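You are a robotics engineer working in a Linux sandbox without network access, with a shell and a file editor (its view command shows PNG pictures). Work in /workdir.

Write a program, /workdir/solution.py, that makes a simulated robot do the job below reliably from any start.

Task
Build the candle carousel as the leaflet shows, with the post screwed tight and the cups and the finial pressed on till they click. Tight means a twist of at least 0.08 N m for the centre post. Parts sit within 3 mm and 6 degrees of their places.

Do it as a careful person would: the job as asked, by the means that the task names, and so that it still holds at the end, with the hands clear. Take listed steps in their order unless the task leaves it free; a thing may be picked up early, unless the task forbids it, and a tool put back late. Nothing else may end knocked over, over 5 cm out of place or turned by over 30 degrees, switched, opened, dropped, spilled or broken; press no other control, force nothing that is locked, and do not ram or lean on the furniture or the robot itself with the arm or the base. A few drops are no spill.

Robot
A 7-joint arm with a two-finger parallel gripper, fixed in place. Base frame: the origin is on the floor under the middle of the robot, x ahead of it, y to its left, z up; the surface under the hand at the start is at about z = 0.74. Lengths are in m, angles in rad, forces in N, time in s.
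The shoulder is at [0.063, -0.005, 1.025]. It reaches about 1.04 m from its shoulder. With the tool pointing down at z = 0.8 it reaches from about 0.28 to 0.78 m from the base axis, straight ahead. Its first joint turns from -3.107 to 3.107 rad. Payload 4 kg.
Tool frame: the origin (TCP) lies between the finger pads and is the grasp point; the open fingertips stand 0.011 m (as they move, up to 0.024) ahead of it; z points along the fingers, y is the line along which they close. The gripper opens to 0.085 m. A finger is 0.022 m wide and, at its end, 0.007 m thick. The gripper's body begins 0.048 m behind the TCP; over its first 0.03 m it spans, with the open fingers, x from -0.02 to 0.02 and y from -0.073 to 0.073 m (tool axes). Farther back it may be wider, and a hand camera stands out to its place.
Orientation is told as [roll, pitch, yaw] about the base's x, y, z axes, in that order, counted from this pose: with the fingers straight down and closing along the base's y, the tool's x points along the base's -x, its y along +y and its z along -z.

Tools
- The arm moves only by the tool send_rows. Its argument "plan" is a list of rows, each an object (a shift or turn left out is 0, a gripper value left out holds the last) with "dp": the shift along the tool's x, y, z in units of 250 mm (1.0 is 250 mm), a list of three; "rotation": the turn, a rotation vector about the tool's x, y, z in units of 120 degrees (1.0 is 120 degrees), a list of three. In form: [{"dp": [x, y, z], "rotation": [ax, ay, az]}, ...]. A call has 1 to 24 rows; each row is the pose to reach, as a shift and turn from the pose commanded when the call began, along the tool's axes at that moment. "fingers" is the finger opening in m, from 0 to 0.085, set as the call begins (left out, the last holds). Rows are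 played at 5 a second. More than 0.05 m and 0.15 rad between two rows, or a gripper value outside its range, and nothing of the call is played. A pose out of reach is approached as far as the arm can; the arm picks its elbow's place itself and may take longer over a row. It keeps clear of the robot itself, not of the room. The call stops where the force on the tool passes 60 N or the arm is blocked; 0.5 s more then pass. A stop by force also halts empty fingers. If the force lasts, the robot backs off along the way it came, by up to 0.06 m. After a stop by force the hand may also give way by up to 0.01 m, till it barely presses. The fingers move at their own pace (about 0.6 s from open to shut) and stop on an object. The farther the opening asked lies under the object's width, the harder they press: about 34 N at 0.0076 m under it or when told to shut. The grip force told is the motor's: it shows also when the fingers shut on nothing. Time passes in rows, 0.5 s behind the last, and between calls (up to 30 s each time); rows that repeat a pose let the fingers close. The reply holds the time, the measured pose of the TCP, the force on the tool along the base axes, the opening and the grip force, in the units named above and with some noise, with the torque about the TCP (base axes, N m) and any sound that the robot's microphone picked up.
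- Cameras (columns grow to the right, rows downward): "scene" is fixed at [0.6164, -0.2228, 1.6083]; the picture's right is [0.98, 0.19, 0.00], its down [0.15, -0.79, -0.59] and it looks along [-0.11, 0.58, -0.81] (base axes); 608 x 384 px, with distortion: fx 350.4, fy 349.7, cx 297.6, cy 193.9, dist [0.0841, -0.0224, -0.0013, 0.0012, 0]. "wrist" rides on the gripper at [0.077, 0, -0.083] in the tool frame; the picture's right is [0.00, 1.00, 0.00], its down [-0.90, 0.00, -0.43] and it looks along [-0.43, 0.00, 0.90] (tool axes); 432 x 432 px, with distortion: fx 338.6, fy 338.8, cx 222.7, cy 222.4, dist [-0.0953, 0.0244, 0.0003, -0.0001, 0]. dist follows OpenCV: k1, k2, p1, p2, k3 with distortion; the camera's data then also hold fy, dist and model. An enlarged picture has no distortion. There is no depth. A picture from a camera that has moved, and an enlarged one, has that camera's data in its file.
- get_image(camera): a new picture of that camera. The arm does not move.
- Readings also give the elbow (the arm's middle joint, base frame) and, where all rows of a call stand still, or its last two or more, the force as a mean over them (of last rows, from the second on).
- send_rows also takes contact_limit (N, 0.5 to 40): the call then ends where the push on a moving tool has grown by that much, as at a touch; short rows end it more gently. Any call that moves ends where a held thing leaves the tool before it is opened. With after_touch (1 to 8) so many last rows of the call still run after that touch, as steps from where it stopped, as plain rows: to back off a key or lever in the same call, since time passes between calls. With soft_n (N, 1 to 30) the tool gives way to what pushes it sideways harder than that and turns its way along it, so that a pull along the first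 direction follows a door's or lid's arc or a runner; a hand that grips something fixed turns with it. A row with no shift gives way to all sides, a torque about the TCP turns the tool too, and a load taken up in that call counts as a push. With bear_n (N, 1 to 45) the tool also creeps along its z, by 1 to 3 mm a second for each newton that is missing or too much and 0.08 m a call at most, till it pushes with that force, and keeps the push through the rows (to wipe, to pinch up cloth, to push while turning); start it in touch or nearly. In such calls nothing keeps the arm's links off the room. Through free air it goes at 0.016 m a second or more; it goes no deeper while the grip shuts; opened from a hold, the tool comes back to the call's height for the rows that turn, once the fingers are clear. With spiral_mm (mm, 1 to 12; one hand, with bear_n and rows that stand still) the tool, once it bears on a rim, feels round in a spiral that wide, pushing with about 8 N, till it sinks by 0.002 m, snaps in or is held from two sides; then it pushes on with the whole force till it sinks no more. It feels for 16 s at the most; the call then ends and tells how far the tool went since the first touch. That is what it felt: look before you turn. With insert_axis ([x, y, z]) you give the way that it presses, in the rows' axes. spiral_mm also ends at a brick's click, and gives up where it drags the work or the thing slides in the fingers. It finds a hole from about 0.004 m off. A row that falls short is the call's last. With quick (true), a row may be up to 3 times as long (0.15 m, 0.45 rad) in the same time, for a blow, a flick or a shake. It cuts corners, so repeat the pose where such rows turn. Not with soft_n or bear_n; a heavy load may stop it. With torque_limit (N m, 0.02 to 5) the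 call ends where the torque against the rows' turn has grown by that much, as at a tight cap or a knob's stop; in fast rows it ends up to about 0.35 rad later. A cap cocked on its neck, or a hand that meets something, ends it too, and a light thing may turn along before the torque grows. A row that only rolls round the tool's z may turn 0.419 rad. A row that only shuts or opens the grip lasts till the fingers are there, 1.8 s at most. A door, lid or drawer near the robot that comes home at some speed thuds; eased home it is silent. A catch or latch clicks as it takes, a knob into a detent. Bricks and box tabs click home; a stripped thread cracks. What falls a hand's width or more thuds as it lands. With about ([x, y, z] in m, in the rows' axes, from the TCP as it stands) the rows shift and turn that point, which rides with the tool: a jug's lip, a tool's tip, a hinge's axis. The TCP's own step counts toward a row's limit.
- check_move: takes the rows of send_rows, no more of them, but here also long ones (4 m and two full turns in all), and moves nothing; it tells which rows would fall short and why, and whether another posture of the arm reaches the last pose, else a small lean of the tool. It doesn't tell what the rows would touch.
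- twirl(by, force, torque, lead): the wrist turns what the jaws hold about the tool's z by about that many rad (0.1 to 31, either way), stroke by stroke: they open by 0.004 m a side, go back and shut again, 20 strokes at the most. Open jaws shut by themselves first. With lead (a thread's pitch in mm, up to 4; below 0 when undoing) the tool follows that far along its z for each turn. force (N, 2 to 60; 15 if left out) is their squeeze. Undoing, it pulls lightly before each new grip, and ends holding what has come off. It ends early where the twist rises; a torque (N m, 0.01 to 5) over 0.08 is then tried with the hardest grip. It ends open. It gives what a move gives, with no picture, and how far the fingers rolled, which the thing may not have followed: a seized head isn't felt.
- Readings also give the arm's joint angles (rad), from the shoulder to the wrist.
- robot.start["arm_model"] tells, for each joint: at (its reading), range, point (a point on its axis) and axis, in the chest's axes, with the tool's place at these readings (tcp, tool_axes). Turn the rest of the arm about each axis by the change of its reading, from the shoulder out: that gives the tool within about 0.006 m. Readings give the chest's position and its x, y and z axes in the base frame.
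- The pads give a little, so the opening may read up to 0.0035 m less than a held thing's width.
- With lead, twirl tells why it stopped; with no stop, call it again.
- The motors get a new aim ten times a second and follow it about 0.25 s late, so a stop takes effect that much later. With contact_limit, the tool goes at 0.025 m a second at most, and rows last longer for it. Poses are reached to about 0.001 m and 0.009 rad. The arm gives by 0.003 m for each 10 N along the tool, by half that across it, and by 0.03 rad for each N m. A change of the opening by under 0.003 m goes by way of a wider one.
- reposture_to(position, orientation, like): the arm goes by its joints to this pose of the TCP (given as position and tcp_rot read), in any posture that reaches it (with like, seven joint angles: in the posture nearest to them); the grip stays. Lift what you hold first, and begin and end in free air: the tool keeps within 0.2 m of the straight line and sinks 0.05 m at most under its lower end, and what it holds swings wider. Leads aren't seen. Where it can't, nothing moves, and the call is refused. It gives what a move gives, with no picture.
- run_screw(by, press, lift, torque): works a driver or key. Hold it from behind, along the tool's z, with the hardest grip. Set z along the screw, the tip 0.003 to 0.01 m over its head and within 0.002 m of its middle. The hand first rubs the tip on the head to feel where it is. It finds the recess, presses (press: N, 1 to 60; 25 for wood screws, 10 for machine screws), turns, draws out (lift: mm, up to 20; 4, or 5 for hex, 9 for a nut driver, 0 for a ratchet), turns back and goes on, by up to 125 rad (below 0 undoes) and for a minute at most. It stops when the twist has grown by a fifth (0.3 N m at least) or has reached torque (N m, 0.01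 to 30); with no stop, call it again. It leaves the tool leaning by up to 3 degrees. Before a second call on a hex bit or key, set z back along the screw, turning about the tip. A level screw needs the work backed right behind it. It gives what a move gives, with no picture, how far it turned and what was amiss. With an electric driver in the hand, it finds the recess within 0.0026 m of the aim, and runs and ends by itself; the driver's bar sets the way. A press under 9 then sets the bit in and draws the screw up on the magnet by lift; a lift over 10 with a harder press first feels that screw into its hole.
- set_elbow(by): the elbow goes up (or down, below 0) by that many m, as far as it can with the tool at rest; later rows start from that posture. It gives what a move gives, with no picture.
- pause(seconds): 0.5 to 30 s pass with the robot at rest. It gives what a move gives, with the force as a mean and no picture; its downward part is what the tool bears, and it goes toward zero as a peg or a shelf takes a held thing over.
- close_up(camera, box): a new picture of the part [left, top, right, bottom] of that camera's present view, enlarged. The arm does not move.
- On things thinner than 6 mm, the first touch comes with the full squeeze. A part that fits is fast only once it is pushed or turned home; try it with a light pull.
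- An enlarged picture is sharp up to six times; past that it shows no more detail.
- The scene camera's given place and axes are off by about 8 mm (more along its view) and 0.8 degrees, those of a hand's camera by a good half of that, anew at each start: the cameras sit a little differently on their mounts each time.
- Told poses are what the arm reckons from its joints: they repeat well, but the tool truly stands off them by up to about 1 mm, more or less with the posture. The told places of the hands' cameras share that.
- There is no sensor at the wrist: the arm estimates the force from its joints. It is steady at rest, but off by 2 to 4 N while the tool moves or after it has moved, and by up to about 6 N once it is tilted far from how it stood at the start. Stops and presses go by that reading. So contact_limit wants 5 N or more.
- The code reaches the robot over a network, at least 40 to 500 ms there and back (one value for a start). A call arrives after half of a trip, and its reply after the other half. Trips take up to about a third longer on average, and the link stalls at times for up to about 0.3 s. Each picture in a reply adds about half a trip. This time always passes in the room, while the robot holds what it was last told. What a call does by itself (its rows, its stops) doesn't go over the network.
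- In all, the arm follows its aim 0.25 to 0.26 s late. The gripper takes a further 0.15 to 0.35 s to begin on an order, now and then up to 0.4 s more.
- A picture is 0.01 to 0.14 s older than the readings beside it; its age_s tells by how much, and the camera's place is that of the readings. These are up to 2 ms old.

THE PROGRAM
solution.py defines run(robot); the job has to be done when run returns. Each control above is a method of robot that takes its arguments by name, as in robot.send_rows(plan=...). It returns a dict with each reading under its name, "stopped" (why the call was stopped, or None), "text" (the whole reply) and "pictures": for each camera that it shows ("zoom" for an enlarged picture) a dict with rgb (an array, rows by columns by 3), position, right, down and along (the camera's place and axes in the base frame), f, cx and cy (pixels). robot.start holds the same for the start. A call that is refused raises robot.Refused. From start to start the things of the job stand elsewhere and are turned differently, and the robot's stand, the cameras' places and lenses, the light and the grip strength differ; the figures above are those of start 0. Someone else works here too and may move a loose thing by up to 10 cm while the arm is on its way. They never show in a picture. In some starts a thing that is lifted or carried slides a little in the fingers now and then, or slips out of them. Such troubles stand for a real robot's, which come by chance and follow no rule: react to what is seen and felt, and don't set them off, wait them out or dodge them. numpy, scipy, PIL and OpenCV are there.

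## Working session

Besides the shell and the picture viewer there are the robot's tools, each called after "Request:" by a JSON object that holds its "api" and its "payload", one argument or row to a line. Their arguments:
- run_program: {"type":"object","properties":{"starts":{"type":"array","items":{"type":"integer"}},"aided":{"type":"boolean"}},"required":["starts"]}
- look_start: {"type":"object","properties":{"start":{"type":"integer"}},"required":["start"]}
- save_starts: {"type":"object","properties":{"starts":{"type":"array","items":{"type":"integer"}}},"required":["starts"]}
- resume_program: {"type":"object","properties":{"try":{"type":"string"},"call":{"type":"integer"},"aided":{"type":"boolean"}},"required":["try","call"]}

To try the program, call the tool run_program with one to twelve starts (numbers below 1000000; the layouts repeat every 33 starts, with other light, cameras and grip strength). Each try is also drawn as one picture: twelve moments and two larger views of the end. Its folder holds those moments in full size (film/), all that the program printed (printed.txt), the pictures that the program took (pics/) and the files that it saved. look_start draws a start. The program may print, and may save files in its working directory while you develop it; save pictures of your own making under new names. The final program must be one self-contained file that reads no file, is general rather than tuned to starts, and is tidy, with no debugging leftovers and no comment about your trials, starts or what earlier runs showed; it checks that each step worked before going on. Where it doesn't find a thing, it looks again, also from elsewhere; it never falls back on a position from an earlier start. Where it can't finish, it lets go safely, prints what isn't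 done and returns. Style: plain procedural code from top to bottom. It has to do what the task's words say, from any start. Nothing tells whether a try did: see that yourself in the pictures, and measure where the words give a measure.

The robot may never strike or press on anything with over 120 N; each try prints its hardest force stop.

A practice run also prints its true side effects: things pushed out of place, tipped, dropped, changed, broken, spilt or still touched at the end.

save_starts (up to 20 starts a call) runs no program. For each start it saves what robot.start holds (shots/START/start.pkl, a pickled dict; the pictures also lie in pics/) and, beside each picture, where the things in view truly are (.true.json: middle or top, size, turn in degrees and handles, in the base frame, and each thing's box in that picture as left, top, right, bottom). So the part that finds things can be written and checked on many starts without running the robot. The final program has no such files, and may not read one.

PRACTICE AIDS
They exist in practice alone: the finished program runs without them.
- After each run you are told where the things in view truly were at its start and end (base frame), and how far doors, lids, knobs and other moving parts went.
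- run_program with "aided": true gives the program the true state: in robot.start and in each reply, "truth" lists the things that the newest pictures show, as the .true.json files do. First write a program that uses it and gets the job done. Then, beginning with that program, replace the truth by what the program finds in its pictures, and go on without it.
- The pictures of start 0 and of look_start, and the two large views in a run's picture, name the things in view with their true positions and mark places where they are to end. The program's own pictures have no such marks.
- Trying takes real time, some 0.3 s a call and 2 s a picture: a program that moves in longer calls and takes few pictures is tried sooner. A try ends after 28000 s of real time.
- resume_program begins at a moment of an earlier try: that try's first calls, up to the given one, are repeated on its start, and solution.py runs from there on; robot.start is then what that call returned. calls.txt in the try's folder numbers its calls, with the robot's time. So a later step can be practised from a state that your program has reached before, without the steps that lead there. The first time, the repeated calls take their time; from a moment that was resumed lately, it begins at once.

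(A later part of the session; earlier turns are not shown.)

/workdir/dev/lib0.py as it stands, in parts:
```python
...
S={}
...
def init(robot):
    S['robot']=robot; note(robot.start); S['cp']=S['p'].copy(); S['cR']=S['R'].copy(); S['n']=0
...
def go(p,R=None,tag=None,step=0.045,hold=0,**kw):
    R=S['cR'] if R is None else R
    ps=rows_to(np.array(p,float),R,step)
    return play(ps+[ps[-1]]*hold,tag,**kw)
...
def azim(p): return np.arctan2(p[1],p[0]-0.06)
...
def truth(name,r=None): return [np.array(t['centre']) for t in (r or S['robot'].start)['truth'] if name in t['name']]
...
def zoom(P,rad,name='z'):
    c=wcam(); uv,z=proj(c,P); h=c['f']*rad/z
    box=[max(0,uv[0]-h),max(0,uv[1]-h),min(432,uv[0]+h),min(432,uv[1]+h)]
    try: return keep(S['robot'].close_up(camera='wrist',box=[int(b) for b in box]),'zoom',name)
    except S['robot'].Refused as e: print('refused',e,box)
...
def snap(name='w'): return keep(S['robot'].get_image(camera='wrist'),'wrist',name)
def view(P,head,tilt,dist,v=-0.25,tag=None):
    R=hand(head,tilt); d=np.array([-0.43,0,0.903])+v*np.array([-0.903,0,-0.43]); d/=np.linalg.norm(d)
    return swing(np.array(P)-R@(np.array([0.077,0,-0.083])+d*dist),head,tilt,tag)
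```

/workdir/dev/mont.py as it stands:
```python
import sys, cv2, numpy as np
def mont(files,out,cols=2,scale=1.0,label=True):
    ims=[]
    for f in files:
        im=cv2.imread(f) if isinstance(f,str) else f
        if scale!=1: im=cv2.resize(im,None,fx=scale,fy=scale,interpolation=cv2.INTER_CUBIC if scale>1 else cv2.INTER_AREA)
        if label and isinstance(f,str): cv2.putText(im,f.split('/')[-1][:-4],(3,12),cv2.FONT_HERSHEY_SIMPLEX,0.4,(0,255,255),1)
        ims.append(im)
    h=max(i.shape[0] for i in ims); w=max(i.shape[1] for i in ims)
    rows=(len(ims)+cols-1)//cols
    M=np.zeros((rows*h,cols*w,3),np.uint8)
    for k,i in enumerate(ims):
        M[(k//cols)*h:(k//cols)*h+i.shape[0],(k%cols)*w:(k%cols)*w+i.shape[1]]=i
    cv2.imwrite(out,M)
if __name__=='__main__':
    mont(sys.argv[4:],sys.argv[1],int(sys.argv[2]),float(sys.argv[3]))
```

View /workdir/tmp/a.png

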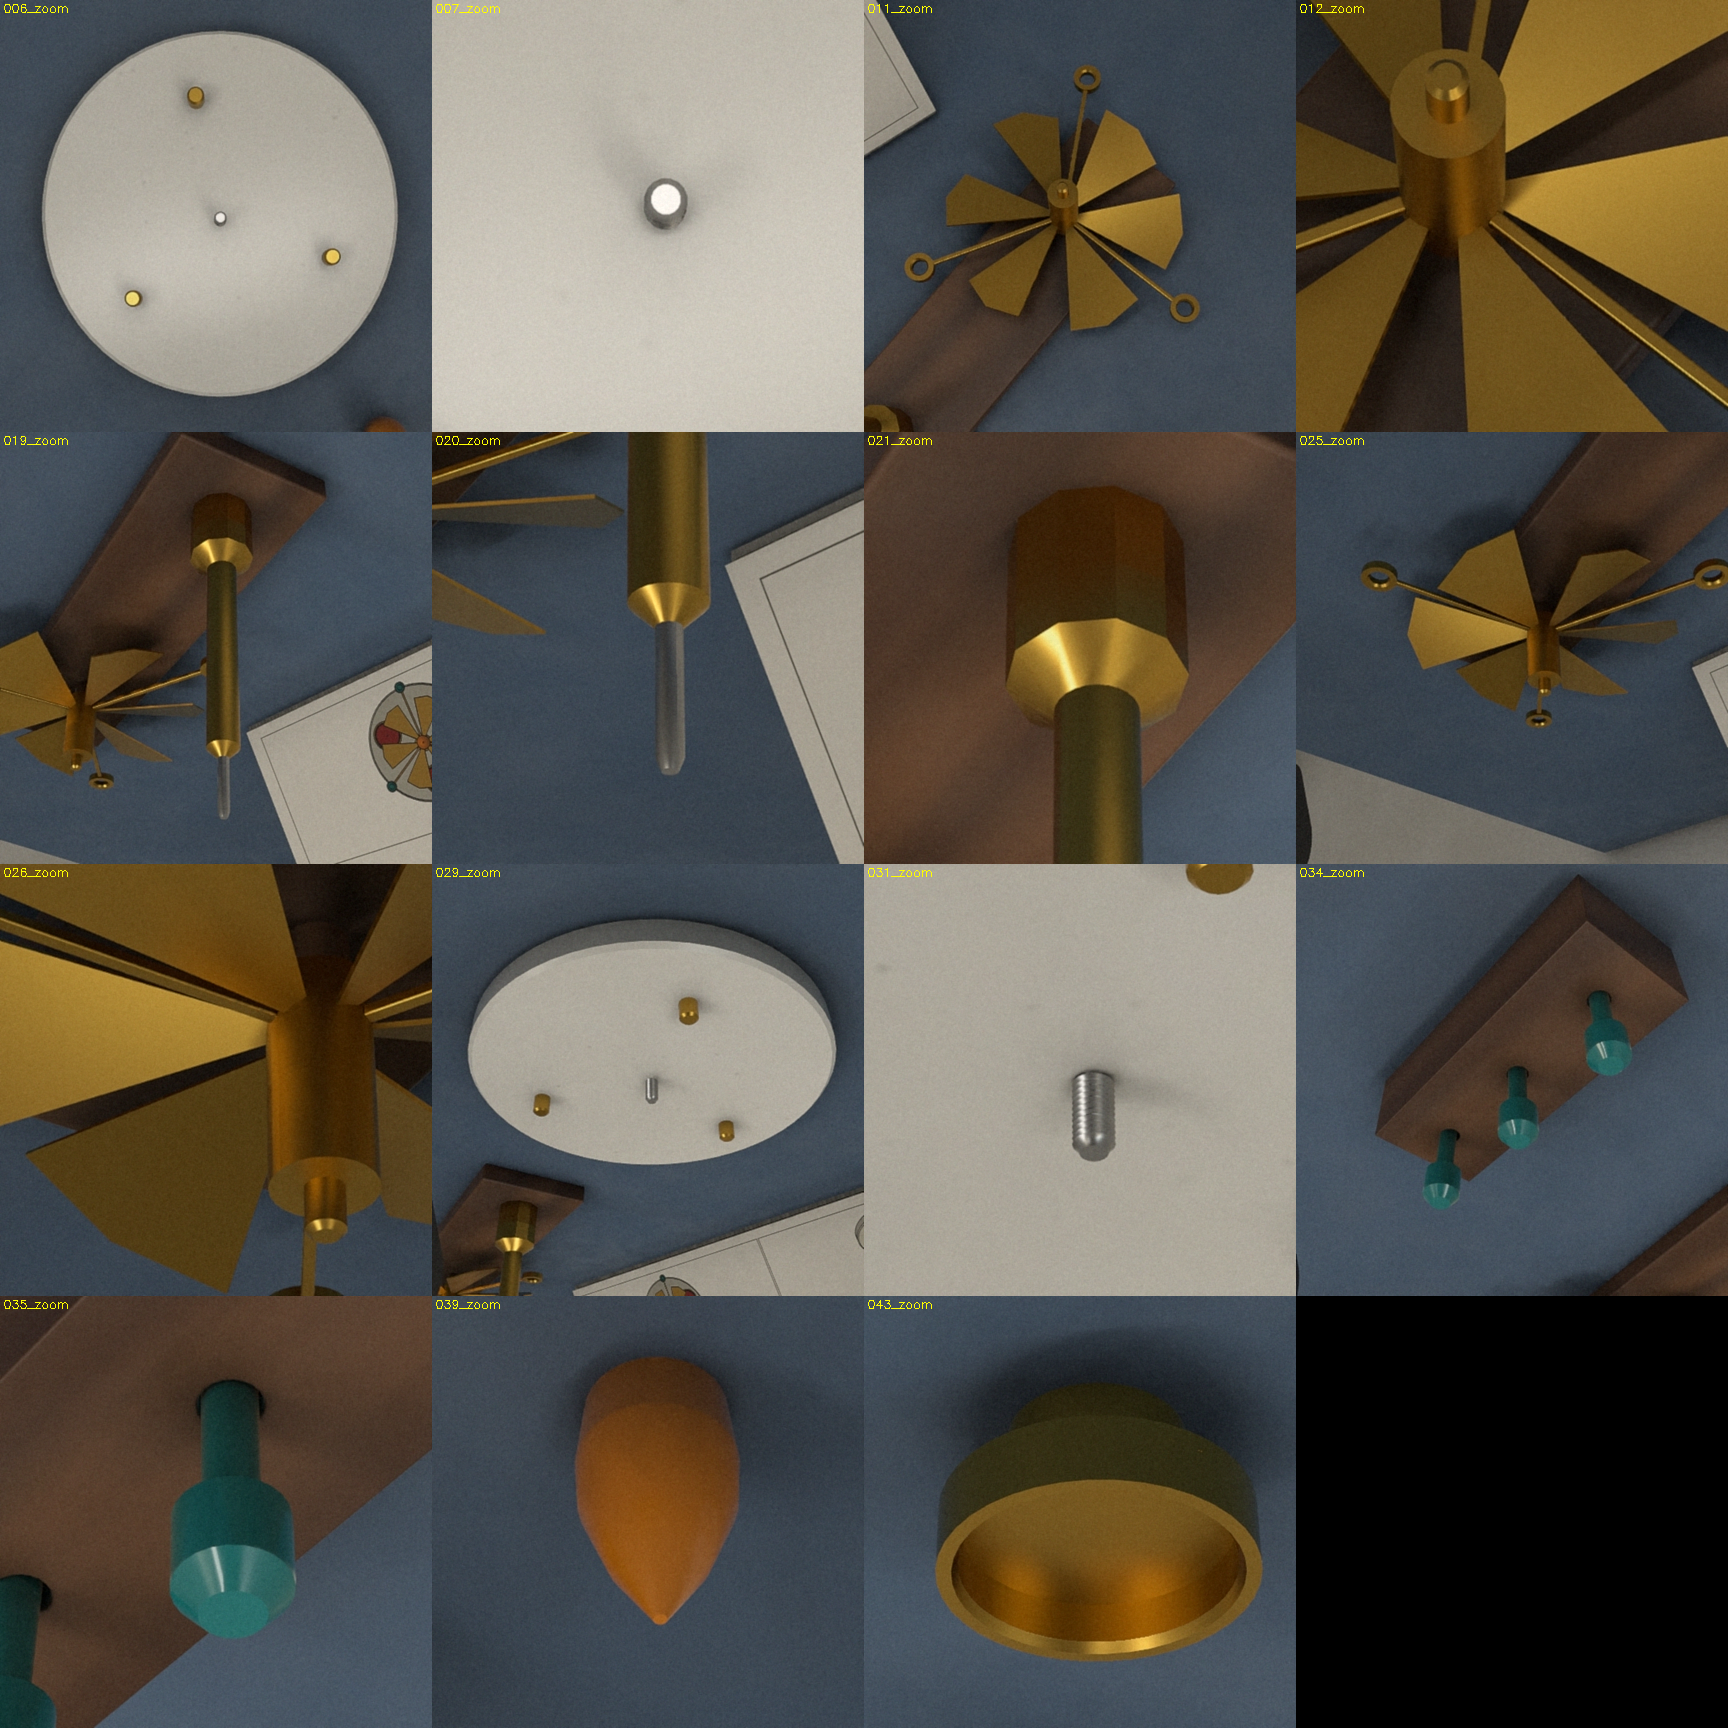

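```bash
cd /workdir; cat > dev/e2.py <<'E'
def run(robot):
    init(robot)
    foot=truth('foot')[0]; post=truth('post')[0]; fan=truth('fan')[0]; drop=truth('hanging')[1]; fin=truth('finial')[0]; cup=truth('cup')[2]; tea=truth('tealight')[0]
    go(S['p']+[0,0,0.03])
    a=azim(foot)
    for h,t,d,v in [(2.4,0,0.3,-0.2),(1.6,-0.3,0.33,-0.2),(0.8,0,0.3,-0.2),(0,0.5,0.3,-0.2),(0,0.1,0.4,0.0),(-0.8,0,0.3,-0.2),(-1.6,0.4,0.3,-0.2),(-2.4,0,0.3,-0.2),(-2.6,-0.5,0.3,0)]:
        view(foot,a+h,t,d,v); zoom(foot,0.1,'foot')
    for nm,P,rad in (('tea',tea,0.03),('cup',cup,0.032),('fin',fin,0.026),('drop',drop+[0,0,0.015],0.026)):
        for h,t,d,v in [(0,0.3,0.2,0),(-1.5,0.,0.2,0.1),(-2.,-0.55,0.24,0.1)]:
            view(P,azim(P)+h,t,d,v); zoom(P,rad,nm)
        go(S['cp']+[0,0,0.1])
    for h,t,d,v in [(-2.4,-0.6,0.32,0),(-2.4,-0.2,0.3,0),(-1.5,0,0.3,0),(0,0.6,0.3,0)]:
        view(post,azim(post)+h,t,d,v); zoom(post,0.075,'post'); zoom(post+[0,0,0.05],0.03,'post'); zoom(post-[0,0,0.05],0.03,'post')
    for h,t,d,v in [(0,0.6,0.28,-0.1),(0,0.4,0.25,0),(1.5,0.0,0.28,0),(2.4,-0.3,0.28,0),(2.4,-0.7,0.3,0)]:
        view(fan,azim(fan)+h,t,d,v); zoom(fan,0.105,'fan'); zoom(fan,0.03,'fan')
    go(S['cp']+[0,0,0.15])
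    L=np.array([0.69,0.47,0.8])
    view(L,azim(L)+2.9,-0.4,0.4,0); snap('leaf')
    for b in ([0,0,216,216],[216,0,432,216],[0,150,216,366],[216,150,432,366],[108,108,324,324]): robot.close_up(camera='wrist',box=b)
E
cat dev/lib0.py dev/e2.py > solution.py
```

```text
(no output)
```

Request:
{"api": "run_program", "payload": {
  "starts": [3],
  "aided": true
}}

```text
start 3: the program ran to its end; ended at 121 s after 87 calls; force stops 0; side effects: none; picture: runs/004_start3/film.png
truly, at the start (base frame, m): carousel foot middle [0.518, 0.283, 0.754], turned -47.0 degrees; tealight middle [0.268, 0.32, 0.749], turned 135.0 degrees; tealight middle [0.21, 0.415, 0.749], turned 52.0 degrees; tealight middle [0.182, 0.339, 0.749], turned -32.0 degrees; carousel fan middle [0.792, 0.095, 0.783], turned -32.0 degrees; hanging drop middle [0.506, 0.076, 0.777], turned -41.0 degrees; hanging drop middle [0.539, 0.046, 0.777], turned -41.0 degrees; hanging drop middle [0.573, 0.015, 0.778], turned -41.0 degrees; brass cup middle [0.467, 0.469, 0.752], turned -92.0 degrees; brass cup middle [0.327, 0.515, 0.752], turned 27.0 degrees; brass cup middle [0.356, 0.424, 0.752], turned -23.0 degrees; centre post middle [0.668, 0.189, 0.822], turned -32.0 degrees; flame finial middle [0.47, 0.155, 0.758], turned 161.0 degrees; drop block middle [0.539, 0.046, 0.757], turned -41.0 degrees; peg board middle [0.749, 0.139, 0.76], turned -32.0 degrees
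truly, at the end (base frame, m): carousel foot middle [0.518, 0.283, 0.754], turned -47.0 degrees; tealight middle [0.268, 0.32, 0.749], turned 135.0 degrees; tealight middle [0.21, 0.415, 0.749], turned 52.0 degrees; tealight middle [0.182, 0.339, 0.749], turned -32.0 degrees; carousel fan middle [0.792, 0.095, 0.783], turned -32.0 degrees; hanging drop middle [0.506, 0.076, 0.777], turned -41.0 degrees; hanging drop middle [0.539, 0.046, 0.777], turned -41.0 degrees; hanging drop middle [0.573, 0.015, 0.778], turned -41.0 degrees; brass cup middle [0.467, 0.469, 0.752], turned -92.0 degrees; brass cup middle [0.327, 0.515, 0.752], turned 27.0 degrees; brass cup middle [0.356, 0.424, 0.752], turned -23.0 degrees; centre post middle [0.668, 0.189, 0.822], turned -32.0 degrees; leaflet middle [0.799, 0.419, 0.873], turned -48.0 degrees; drop block middle [0.539, 0.046, 0.757], turned -41.0 degrees; peg board middle [0.749, 0.139, 0.76], turned -32.0 degrees
```

```bash
cd /workdir; cat > dev/vis0.py <<'E'
import numpy as np, cv2
from scipy.spatial.transform import Rotation as Rot
from scipy.ndimage import map_coordinates, gaussian_filter1d

def rot(v): return Rot.from_rotvec(v).as_matrix()
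def camera(pic, fix=np.zeros(6)):
    A=np.column_stack([pic['right'],pic['down'],pic['along']]); u,_,vt=np.linalg.svd(A); A=u@vt
    return dict(p=np.array(pic['position'])+A@fix[:3],R=A@rot(fix[3:6]),f=pic['f'],c=np.array([pic['cx'],pic['cy']]))
def project(cam,X):
    d=(X-cam['p'])@cam['R']; return cam['c']+cam['f']*d[...,:2]/d[...,2:]
def outline(profile, eye, step):
    """returns (index (fractional along profile), phi, is_circle)"""
    P=np.array(profile,float); rho=np.hypot(eye[0],eye[1]); ph0=np.arctan2(eye[1],eye[0]); out=[]
    for i,(r,h) in enumerate(P):
        if r>0:
            n=int(np.clip(2*np.pi*r/step,12,120)); out+=[(i,ph0+2*np.pi*k/n,1) for k in range(n)]
        if i+1<len(P):
            dr,dh=P[i+1]-P[i]
            if dh>1e-9:
                c=(r+dr/dh*(eye[2]-h))/max(rho,1e-9)
                if abs(c)<1:
                    n=int(max(1,np.hypot(dr,dh)/step*rho/np.hypot(rho,eye[2]-h)))
                    out+=[(i+(k+.5)/n,ph0+s*np.arccos(c),0) for k in range(n) for s in(-1,1)]
    return np.array(out)
def points(profile,o):
    P=np.array(profile,float); k=np.arange(len(P)); r=np.interp(o[:,0],k,P[:,0]); h=np.interp(o[:,0],k,P[:,1]); c,s=np.cos(o[:,1]),np.sin(o[:,1])
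    i=np.minimum(o[:,0].astype(int),len(P)-2); d=P[i+1]-P[i]
    T=np.where(o[:,2:]>0,np.c_[-s,c,0*c],np.c_[d[:,0]*c,d[:,0]*s,d[:,1]]); T/=np.linalg.norm(T,axis=1,keepdims=True)+1e-12
    return np.c_[r*c,r*s,h],T
def hidden(profile,X,eye):
    P=np.array(profile,float); d=eye-X; d/=np.linalg.norm(d,axis=1,keepdims=True)
    Q=X[:,None]+d[:,None]*np.geomspace(0.0003,0.15,50)[None,:,None]
    r=np.hypot(Q[...,0],Q[...,1]); h=Q[...,2]; ins=np.zeros(r.shape,bool)
    for (r0,h0),(r1,h1) in zip(P[:-1],P[1:]):
        if h0!=h1: ins^=((h0>h)!=(h1>h))&(r<r0+(r1-r0)*(h-h0)/(h1-h0)-1e-5*np.sign(h1-h0))
    return ins.any(1)
def sample(model,eye,step):
    res=[]
    for prof,off in model:
        o=outline(prof,eye-off,step); X,T=points(prof,o); X=X+off
        v=np.ones(len(X),bool)
        for p2,o2 in model: v&=~hidden(p2,X-o2,eye-o2)
        res.append(o[v])
    return res
def pts(model,os):
    XT=[points(p,o) for (p,off),o in zip(model,os)]
    return np.vstack([x[0]+m[1] for x,m in zip(XT,model)]),np.vstack([x[1] for x in XT])
def normals(cam,X,T):
    uv=project(cam,X); t=project(cam,X+1e-5*T)-uv; t/=np.linalg.norm(t,axis=1,keepdims=True)+1e-15
    return uv,np.c_[-t[:,1],t[:,0]]
def measure(img,uv,n,reach):
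    s=np.arange(-reach-2,reach+2.01,0.5); t=np.c_[n[:,1],-n[:,0]]; prof=0
    for k in(-1.5,-.5,.5,1.5):
        q=(uv[:,None]+s[None,:,None]*n[:,None]+k*t[:,None]).astype(np.float32)
        prof=prof+cv2.remap(img,q[...,0],q[...,1],cv2.INTER_LINEAR,borderMode=cv2.BORDER_REPLICATE)/4
    g=np.linalg.norm(gaussian_filter1d(prof,1.3,axis=1,order=1),axis=2)*2
    pk=np.zeros_like(g); pk[:,1:-1]=(g[:,1:-1]>g[:,:-2])&(g[:,1:-1]>=g[:,2:])
    sc=pk*g/(g+6)*np.exp(-.5*(s/reach*1.3)**2)*(abs(s)<=reach); j=np.clip(sc.argmax(1),1,len(s)-2); i=np.arange(len(uv))
    a,b,c=g[i,j-1],g[i,j],g[i,j+1]; off=s[j]+0.25*(a-c)/np.minimum(a-2*b+c,-1e-9)
    ok=(sc[i,j]>0)&(b>2)&(uv>3).all(1)&(uv<np.array(img.shape[1::-1])-4).all(1)
    return np.where(ok,off,0),ok*b/(b+4)
E
cat > dev/cal.py <<'E'
import sys,glob,pickle; sys.path.insert(0,'dev')
from vis0 import *; from mont import mont
from scipy.optimize import least_squares
np.set_printoptions(precision=3,suppress=True,linewidth=170)
def load(pat): return [pickle.load(open(f,'rb')) for f in sorted(glob.glob(pat))]
def shapefit(pics,mk,sh,pos,yaw,fix,fitfix,step,out,reaches=(25,15,8,4,3,2,2),fixz=True,perview=3,cols=3,scale=1.3):
    n=len(pics); x=np.r_[fix*1e3,np.array(pos)*1e3,yaw*1e3,sh,np.zeros(3*n)]; ns=len(sh); x0=x.copy()
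    imgs=[p['rgb'].astype(np.float32) for p in pics]
    def un(x,i): return camera(pics[i],x[:6]/1e3),x[6:9]/1e3+x[10+ns+3*i:13+ns+3*i]/1e3,rot([0,0,x[9]/1e3]),[(np.array(p)/1e3,np.array(o)/1e3) for p,o in mk(x[10:10+ns])]
    for it,reach in enumerate(reaches):
        D=[]
        for i in range(n):
            cam,p,R,m=un(x,i); os=sample(m,(cam['p']-p)@R,step); X,T=pts(m,os); uv,nn=normals(cam,X@R.T+p,T@R.T); off,w=measure(imgs[i],uv,nn,reach); D.append((os,uv+off[:,None]*nn,nn,w))
        pw=np.r_[np.ones(6)*(0.1 if fitfix else 1e3),0.01,0.01,1e3 if fixz else 0.01,0.001,np.ones(ns)*(0.5 if reach<=8 else 100),np.ones(3*n)*perview]
        def f(x):
            r=[]
            for i,(os,q,nn,w) in enumerate(D):
                cam,p,R,m=un(x,i); e=((project(cam,pts(m,os)[0]@R.T+p)-q)*nn).sum(1); s=reach/5; r.append(w*np.sign(e)*s*np.sqrt(np.log1p((e/s)**2)))
            return np.concatenate(r+[(x-x0)*pw])
        x=least_squares(f,x,max_nfev=8,x_scale='jac').x
    print('fix',x[:6],'pos',x[6:9],'yaw',np.degrees(x[9]/1e3),'\nshape',x[10:10+ns],'\nperview',x[10+ns:].reshape(-1,3).round(2).tolist())
    ims=[]
    for i in range(n):
        cam,p,R,m=un(x,i); im=cv2.resize(pics[i]['rgb'][:,:,::-1],None,fx=scale,fy=scale)
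        for u in project(cam,pts(m,D[i][0])[0]@R.T+p): cv2.circle(im,tuple(np.round(((u+.5)*scale-.5)*16).astype(int)),8,(0,255,0),-1,cv2.LINE_AA,4)
        ims.append(im)
    mont(ims,out,cols); return x
def foot(s):
    R,h,c,pr,pp,ph,pc,sr,sc,sd=s
    return [([(R,0),(R,h-c),(R-c,h)],(0,0,0)),([(sr,h),(sr,28-sd),(sr-sc,28)],(0,0,0))]+[([(pp,h),(pp,ph-pc),(pp-pc,ph)],(pr*np.cos(a),pr*np.sin(a),0)) for a in np.radians([90,210,330])]
if __name__=='__main__':
    pics=load('runs/004_start3/*foot.pkl')
    x=shapefit(pics,foot,[86,14,1.5,55,4,24,1,3,1,1],[0.518,0.283,0.74],np.radians(-47),np.zeros(6),True,0.002,'tmp/a.png',reaches=(25,25,15,10,8,8,4,3,2,2))
E
time python3 dev/cal.py
```

```text
fix [-3.09  -0.633 -1.428 -3.968  4.886  4.496] pos [518.266 283.622 740.   ] yaw -46.99204254782769 
shape [85.621 12.07  -0.007 55.755  3.878 22.974  0.956  2.401  0.187  0.055] 
perview [[-0.05, -0.15, -0.14], [0.08, -0.28, -0.16], [-0.16, -0.02, -0.16], [0.49, 0.23, 0.29], [0.14, 0.13, 0.07], [-0.38, -0.05, 0.13], [0.09, -0.08, 0.07], [-0.31, 0.12, 0.05], [0.11, 0.09, 0.39]]
real	0m27.414s
user	0m33.796s
sys	0m0.327s
```

View /workdir/tmp/a.png

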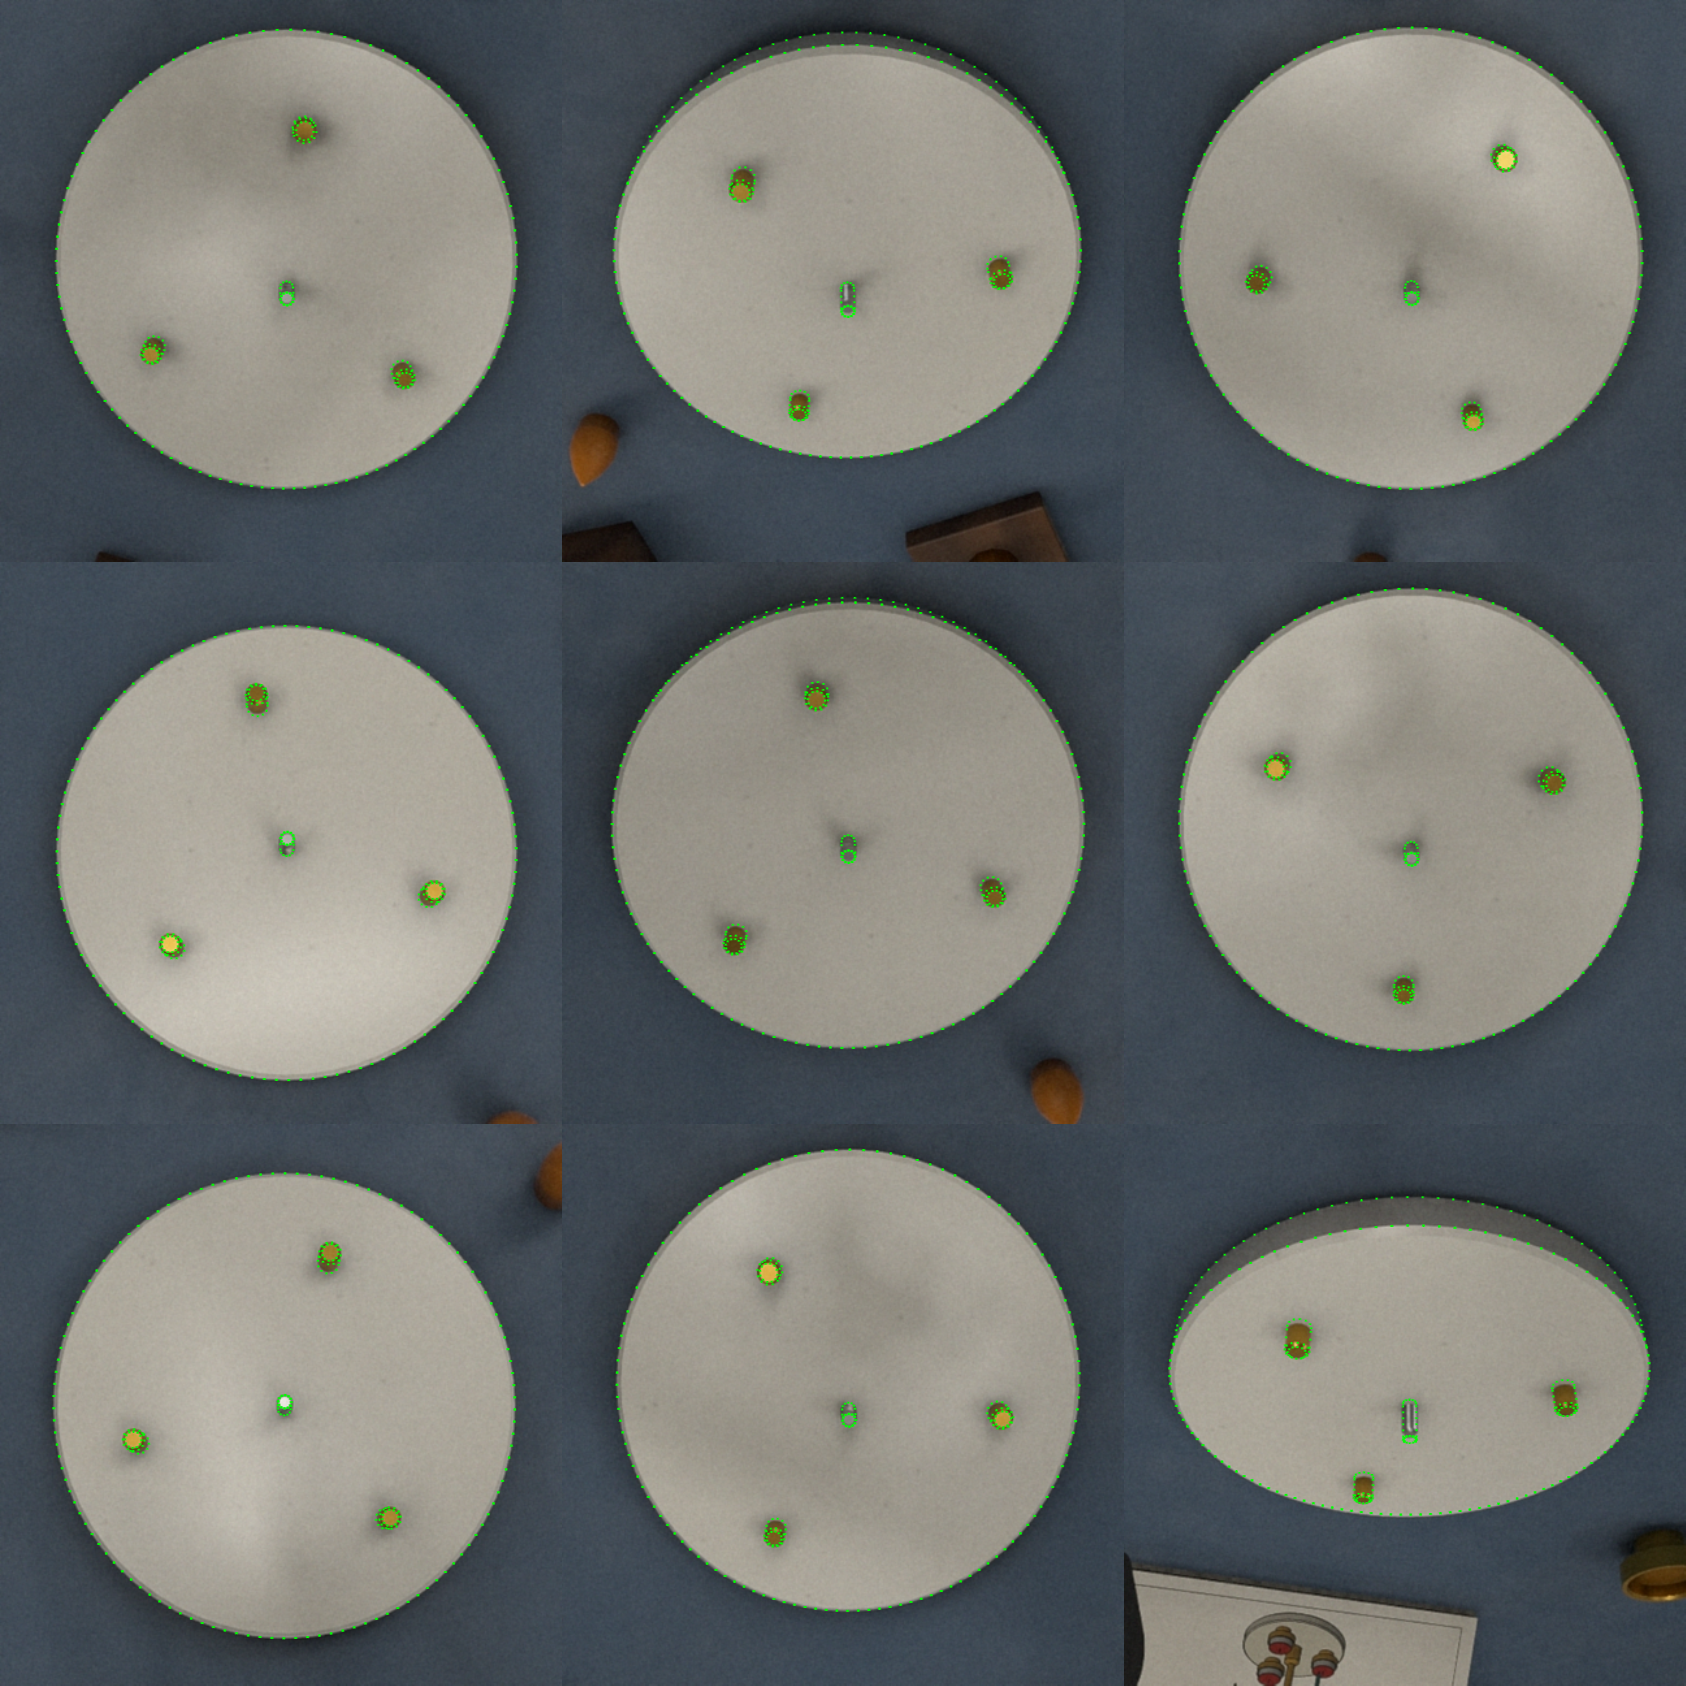

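```bash
cd /workdir; cat > dev/cal2.py <<'E'
from cal import *
pics=load('runs/004_start3/*foot.pkl')
fix=np.array([-3.09,-0.633,-1.428,-3.968,4.886,4.496])/1e3
x=shapefit(pics,lambda s:foot(np.r_[86,s]),[14,2,56,4,24,1,3,1,1],[0.51827,0.2836,0.74],np.radians(-47),fix,True,0.002,'tmp/a.png',reaches=(3,2,2,2),fixz=False)
fix=x[:6]/1e3; z=x[8]/1e3
O=(0,0,0)
print('tea'); shapefit(load('runs/004_start3/*tea.pkl'),lambda s:[([(s[0],0),(s[0],s[1]),(s[2],s[1])],O)],[19,15,18],[0.268,0.32,z],0,fix,False,0.002,'tmp/t1.png',scale=1)
print('cup'); shapefit(load('runs/004_start3/*cup.pkl'),lambda s:[([(s[0],0),(s[0],s[1]),(s[2],s[1]),(s[2],s[3]),(s[4],s[3])],O)],[14,11,22.5,24,20.5],[0.356,0.424,z],0,fix,False,0.002,'tmp/t2.png',scale=1)
print('fin'); shapefit(load('runs/004_start3/*fin.pkl'),lambda s:[([(s[0],0),(s[1],s[2]),(s[3],s[4]),(s[5],s[6]),(s[7],s[8])],O)],[9,10,10,10,17,6.5,27,1,36],[0.47,0.155,z],0,fix,False,0.002,'tmp/t3.png',scale=1)
print('drop'); shapefit(load('runs/004_start3/*drop.pkl'),lambda s:[([(s[0],28),(s[0],s[1]),(s[2],s[3]),(s[2],s[4]),(s[5],s[6])],O)],[3.5,44,7,48,59,3.5,63],[0.539,0.046,z+0.006],0,fix,False,0.001,'tmp/t4.png',scale=1)
mont([f'tmp/t{i}.png' for i in (1,2,3,4)],'tmp/a.png',1,label=False)
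E
time python3 dev/cal2.py;  python3 dev/mont.py tmp/b.png 3 1.2 $(ls runs/004_start3/pics/*.png | tail -6)
```

```text
fix [-3.076  0.283 -3.748 -3.15   4.752  4.713] pos [518.136 283.612 741.186] yaw -47.006808766490714 
shape [14.114  2.054 55.993  3.931 22.954  0.992  3.007  0.776  3.027] 
perview [[0.02, -0.12, -0.08], [0.01, 0.05, -0.22], [-0.02, 0.07, -0.1], [0.26, 0.01, 0.2], [-0.04, -0.02, -0.23], [-0.18, -0.06, 0.12], [0.05, 0.21, -0.05], [-0.19, 0.06, 0.06], [0.08, -0.21, 0.3]]
tea
fix [-3.076  0.283 -3.748 -3.15   4.752  4.713] pos [268.66  320.615 741.186] yaw -0.055303799429741445 
shape [18.935 16.957 18.326] 
perview [[-0.28, 0.4, -0.24], [0.02, -0.02, -0.07], [0.26, -0.38, -0.37]]
cup
fix [-3.076  0.283 -3.748 -3.15   4.752  4.713] pos [356.634 424.616 741.186] yaw -0.6462017777285575 
shape [14.905  9.303 22.432 22.631 20.248] 
perview [[0.11, 0.15, -0.1], [-0.23, 0.06, 0.01], [0.12, -0.21, -0.11]]
fin
fix [-3.076  0.283 -3.748 -3.15   4.752  4.713] pos [470.288 154.901 741.186] yaw -1.5935602110277034 
shape [ 9.2    9.983  8.767  9.671 15.351  6.419 25.08   0.82  34.823] 
perview [[0.15, 0.22, 0.01], [-0.04, -0.07, -0.06], [-0.11, -0.14, -0.31]]
drop
fix [-3.076  0.283 -3.748 -3.15   4.752  4.713] pos [539.301  46.07  747.186] yaw -0.15975198821157646 
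shape [ 3.53  42.688  7.16  46.605 57.572  3.992 61.621] 
perview [[0.05, 0.14, -0.02], [-0.03, -0.04, -0.01], [-0.02, -0.1, -0.19]]
real	0m17.739s
user	0m21.269s
sys	0m0.295s
```

View /workdir/tmp/a.png

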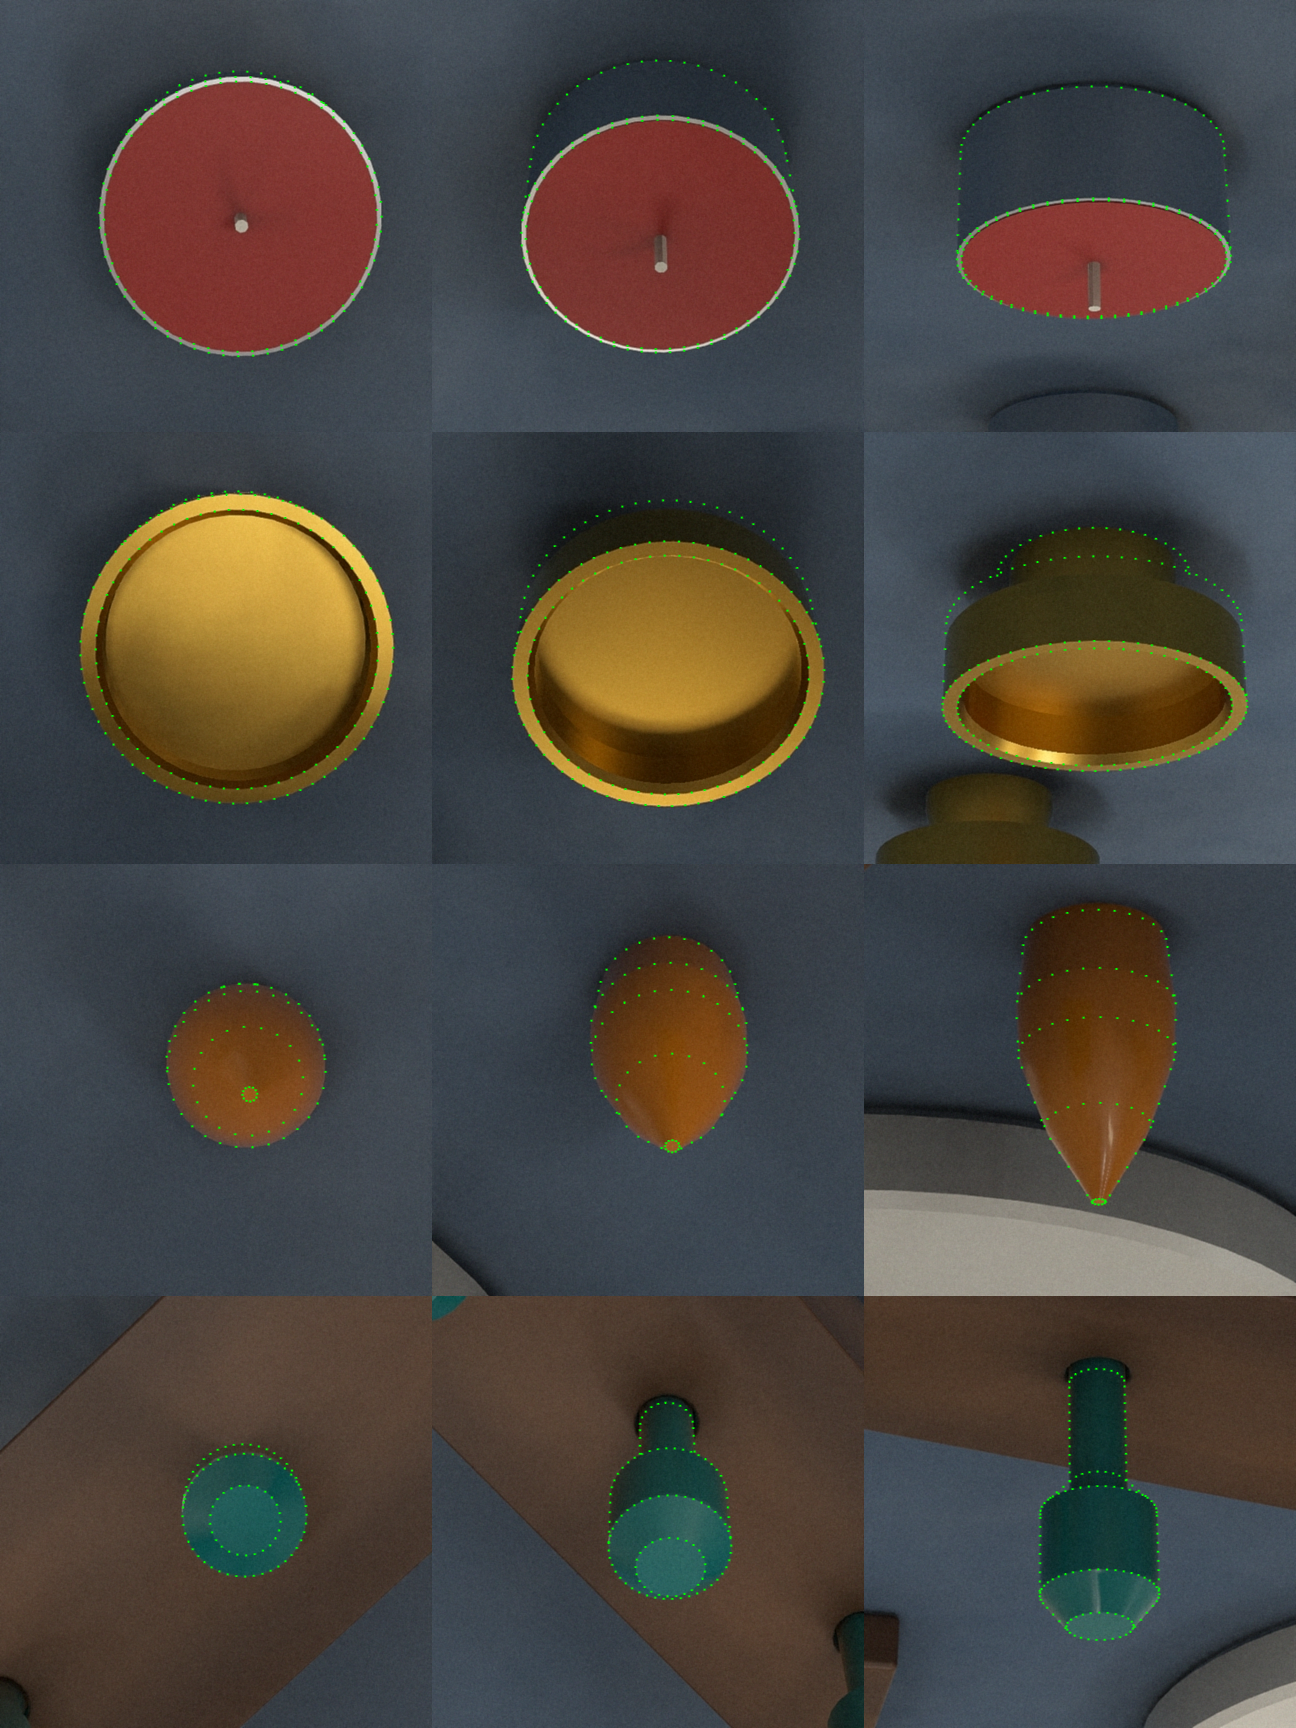

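View /workdir/tmp/b.png

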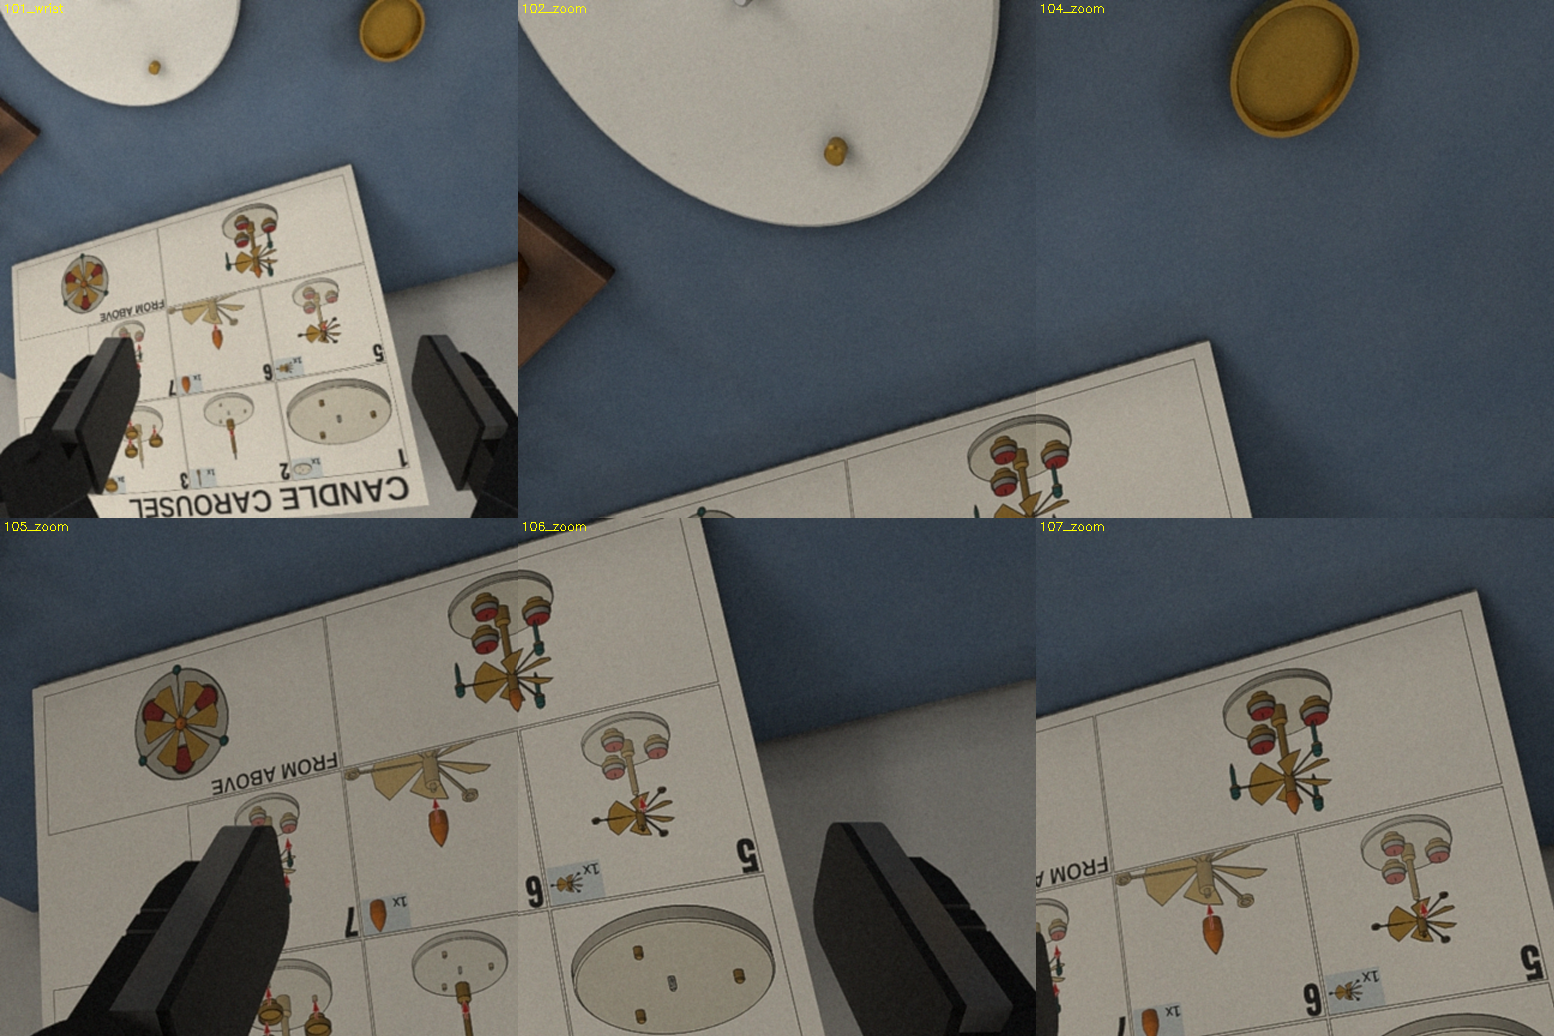

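```bash
cd /workdir; cat > dev/cal3.py <<'E'
from cal import *
fix=np.array([-3.076,0.283,-3.748,-3.15,4.752,4.713])/1e3; z=0.74; O=(0,0,0)
print('foot'); shapefit(load('runs/003_start3/00[12]_z.pkl')+load('runs/003_start3/01[56]_z.pkl')+load('runs/004_start3/00[18]_foot.pkl'),lambda s:foot(np.r_[86,s]),[15,2,56,4,24,1,3,1,2],[0.51814,0.2836,0.74],np.radians(-47),fix,False,0.002,'tmp/t0.png',reaches=(4,3,2,2,2),cols=6,scale=0.65)
print('cup'); shapefit(load('runs/004_start3/*cup.pkl')+load('runs/003_start3/023_z.pkl'),lambda s:[([(s[0],0),(s[0],s[1]),(s[2],s[1]),(s[2],s[3]),(s[4],s[3])],O)],[13,13,22.5,24,20.25],[0.3566,0.4246,z],0,fix,False,0.002,'tmp/t1.png',reaches=(8,4,3,2),cols=6,scale=0.65)
print('post'); shapefit(load('runs/004_start3/*post.pkl')[:6],lambda s:[([(s[0],0),(s[0],s[1]),(s[2],s[3]),(s[2],s[4]),(s[5],s[6]),(s[5],s[7]),(s[8],s[9])],O)],[12.7,26,6,32,112,2,116,138,1.2,140],[0.668,0.189,z+0.012],0,fix,False,0.002,'tmp/t2.png',cols=6,scale=0.65)
print('fan'); shapefit(load('runs/004_start3/*fan.pkl'),lambda s:[([(s[0],12),(s[0],s[1]),(s[2],s[1]),(s[2],s[3]),(s[4],s[5])],O)]+[([(s[6],s[8]),(s[7],s[8]),(s[7],s[9]),(s[6],s[9]),(s[6],s[8])],(s[10]*np.cos(a),s[10]*np.sin(a),0)) for a in np.radians([30,150,270])],[7.5,35,3,42.5,2,44,4.5,7.5,7,10,76],[0.7995,0.106,0.761],np.radians(-32+45),fix,False,0.002,'tmp/t3.png',reaches=(1,),cols=4,scale=0.975)
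ims=[cv2.imread(f'tmp/t{i}.png') for i in (1,2,3)]; w=min(i.shape[1] for i in ims); cv2.imwrite('tmp/a.png',np.vstack([i[:,:w] for i in ims]))
E
time python3 dev/cal3.py
```

```text
foot
fix [-3.076  0.283 -3.748 -3.15   4.752  4.713] pos [518.321 283.515 740.   ] yaw -47.0153172905217 
shape [14.763  2.013 56.016  3.921 23.639  0.983  2.996  0.989  2.802] 
perview [[-0.02, -0.03, 0.44], [-0.11, -0.23, -0.02], [0.07, 0.04, 0.15], [0.2, 0.13, 0.2], [-0.11, 0.06, 0.1], [-0.02, 0.03, 0.7]]
cup
fix [-3.076  0.283 -3.748 -3.15   4.752  4.713] pos [356.482 424.678 740.   ] yaw -0.34213347685508433 
shape [13.092 13.325 22.449 23.822 20.268] 
perview [[0.25, 0.07, -0.24], [-0.16, 0.04, -0.14], [0.19, -0.14, -0.19], [-0.28, 0.03, 0.14]]
post
fix [-3.076  0.283 -3.748 -3.15   4.752  4.713] pos [668.362 189.381 752.   ] yaw -1.1693290269368084 
shape [ 12.532  25.829   5.964  31.841 113.672   1.98  117.739 140.531   1.174 142.028] 
perview [[0.13, -0.16, -0.07], [0.05, -0.07, 0.07], [0.1, -0.07, 0.02], [-0.08, 0.03, -0.05], [-0.08, 0.12, 0.04], [-0.14, 0.15, 0.05]]
fan
fix [-3.076  0.283 -3.748 -3.15   4.752  4.713] pos [799.509 105.992 761.   ] yaw 12.929230197379898 
shape [ 7.455 34.878  3.009 42.706  2.063 44.159  4.471  7.468  6.798  9.781 75.901] 
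perview [[0.01, 0.03, 0.0], [-0.01, 0.03, 0.0], [0.01, -0.06, -0.01], [-0.04, -0.03, 0.0], [0.01, -0.0, 0.0], [-0.01, 0.03, -0.01], [0.07, 0.01, 0.0], [-0.03, 0.01, -0.0], [0.02, -0.01, 0.0], [-0.02, -0.0, 0.0]]
real	0m11.756s
user	0m19.310s
sys	0m0.172s
```

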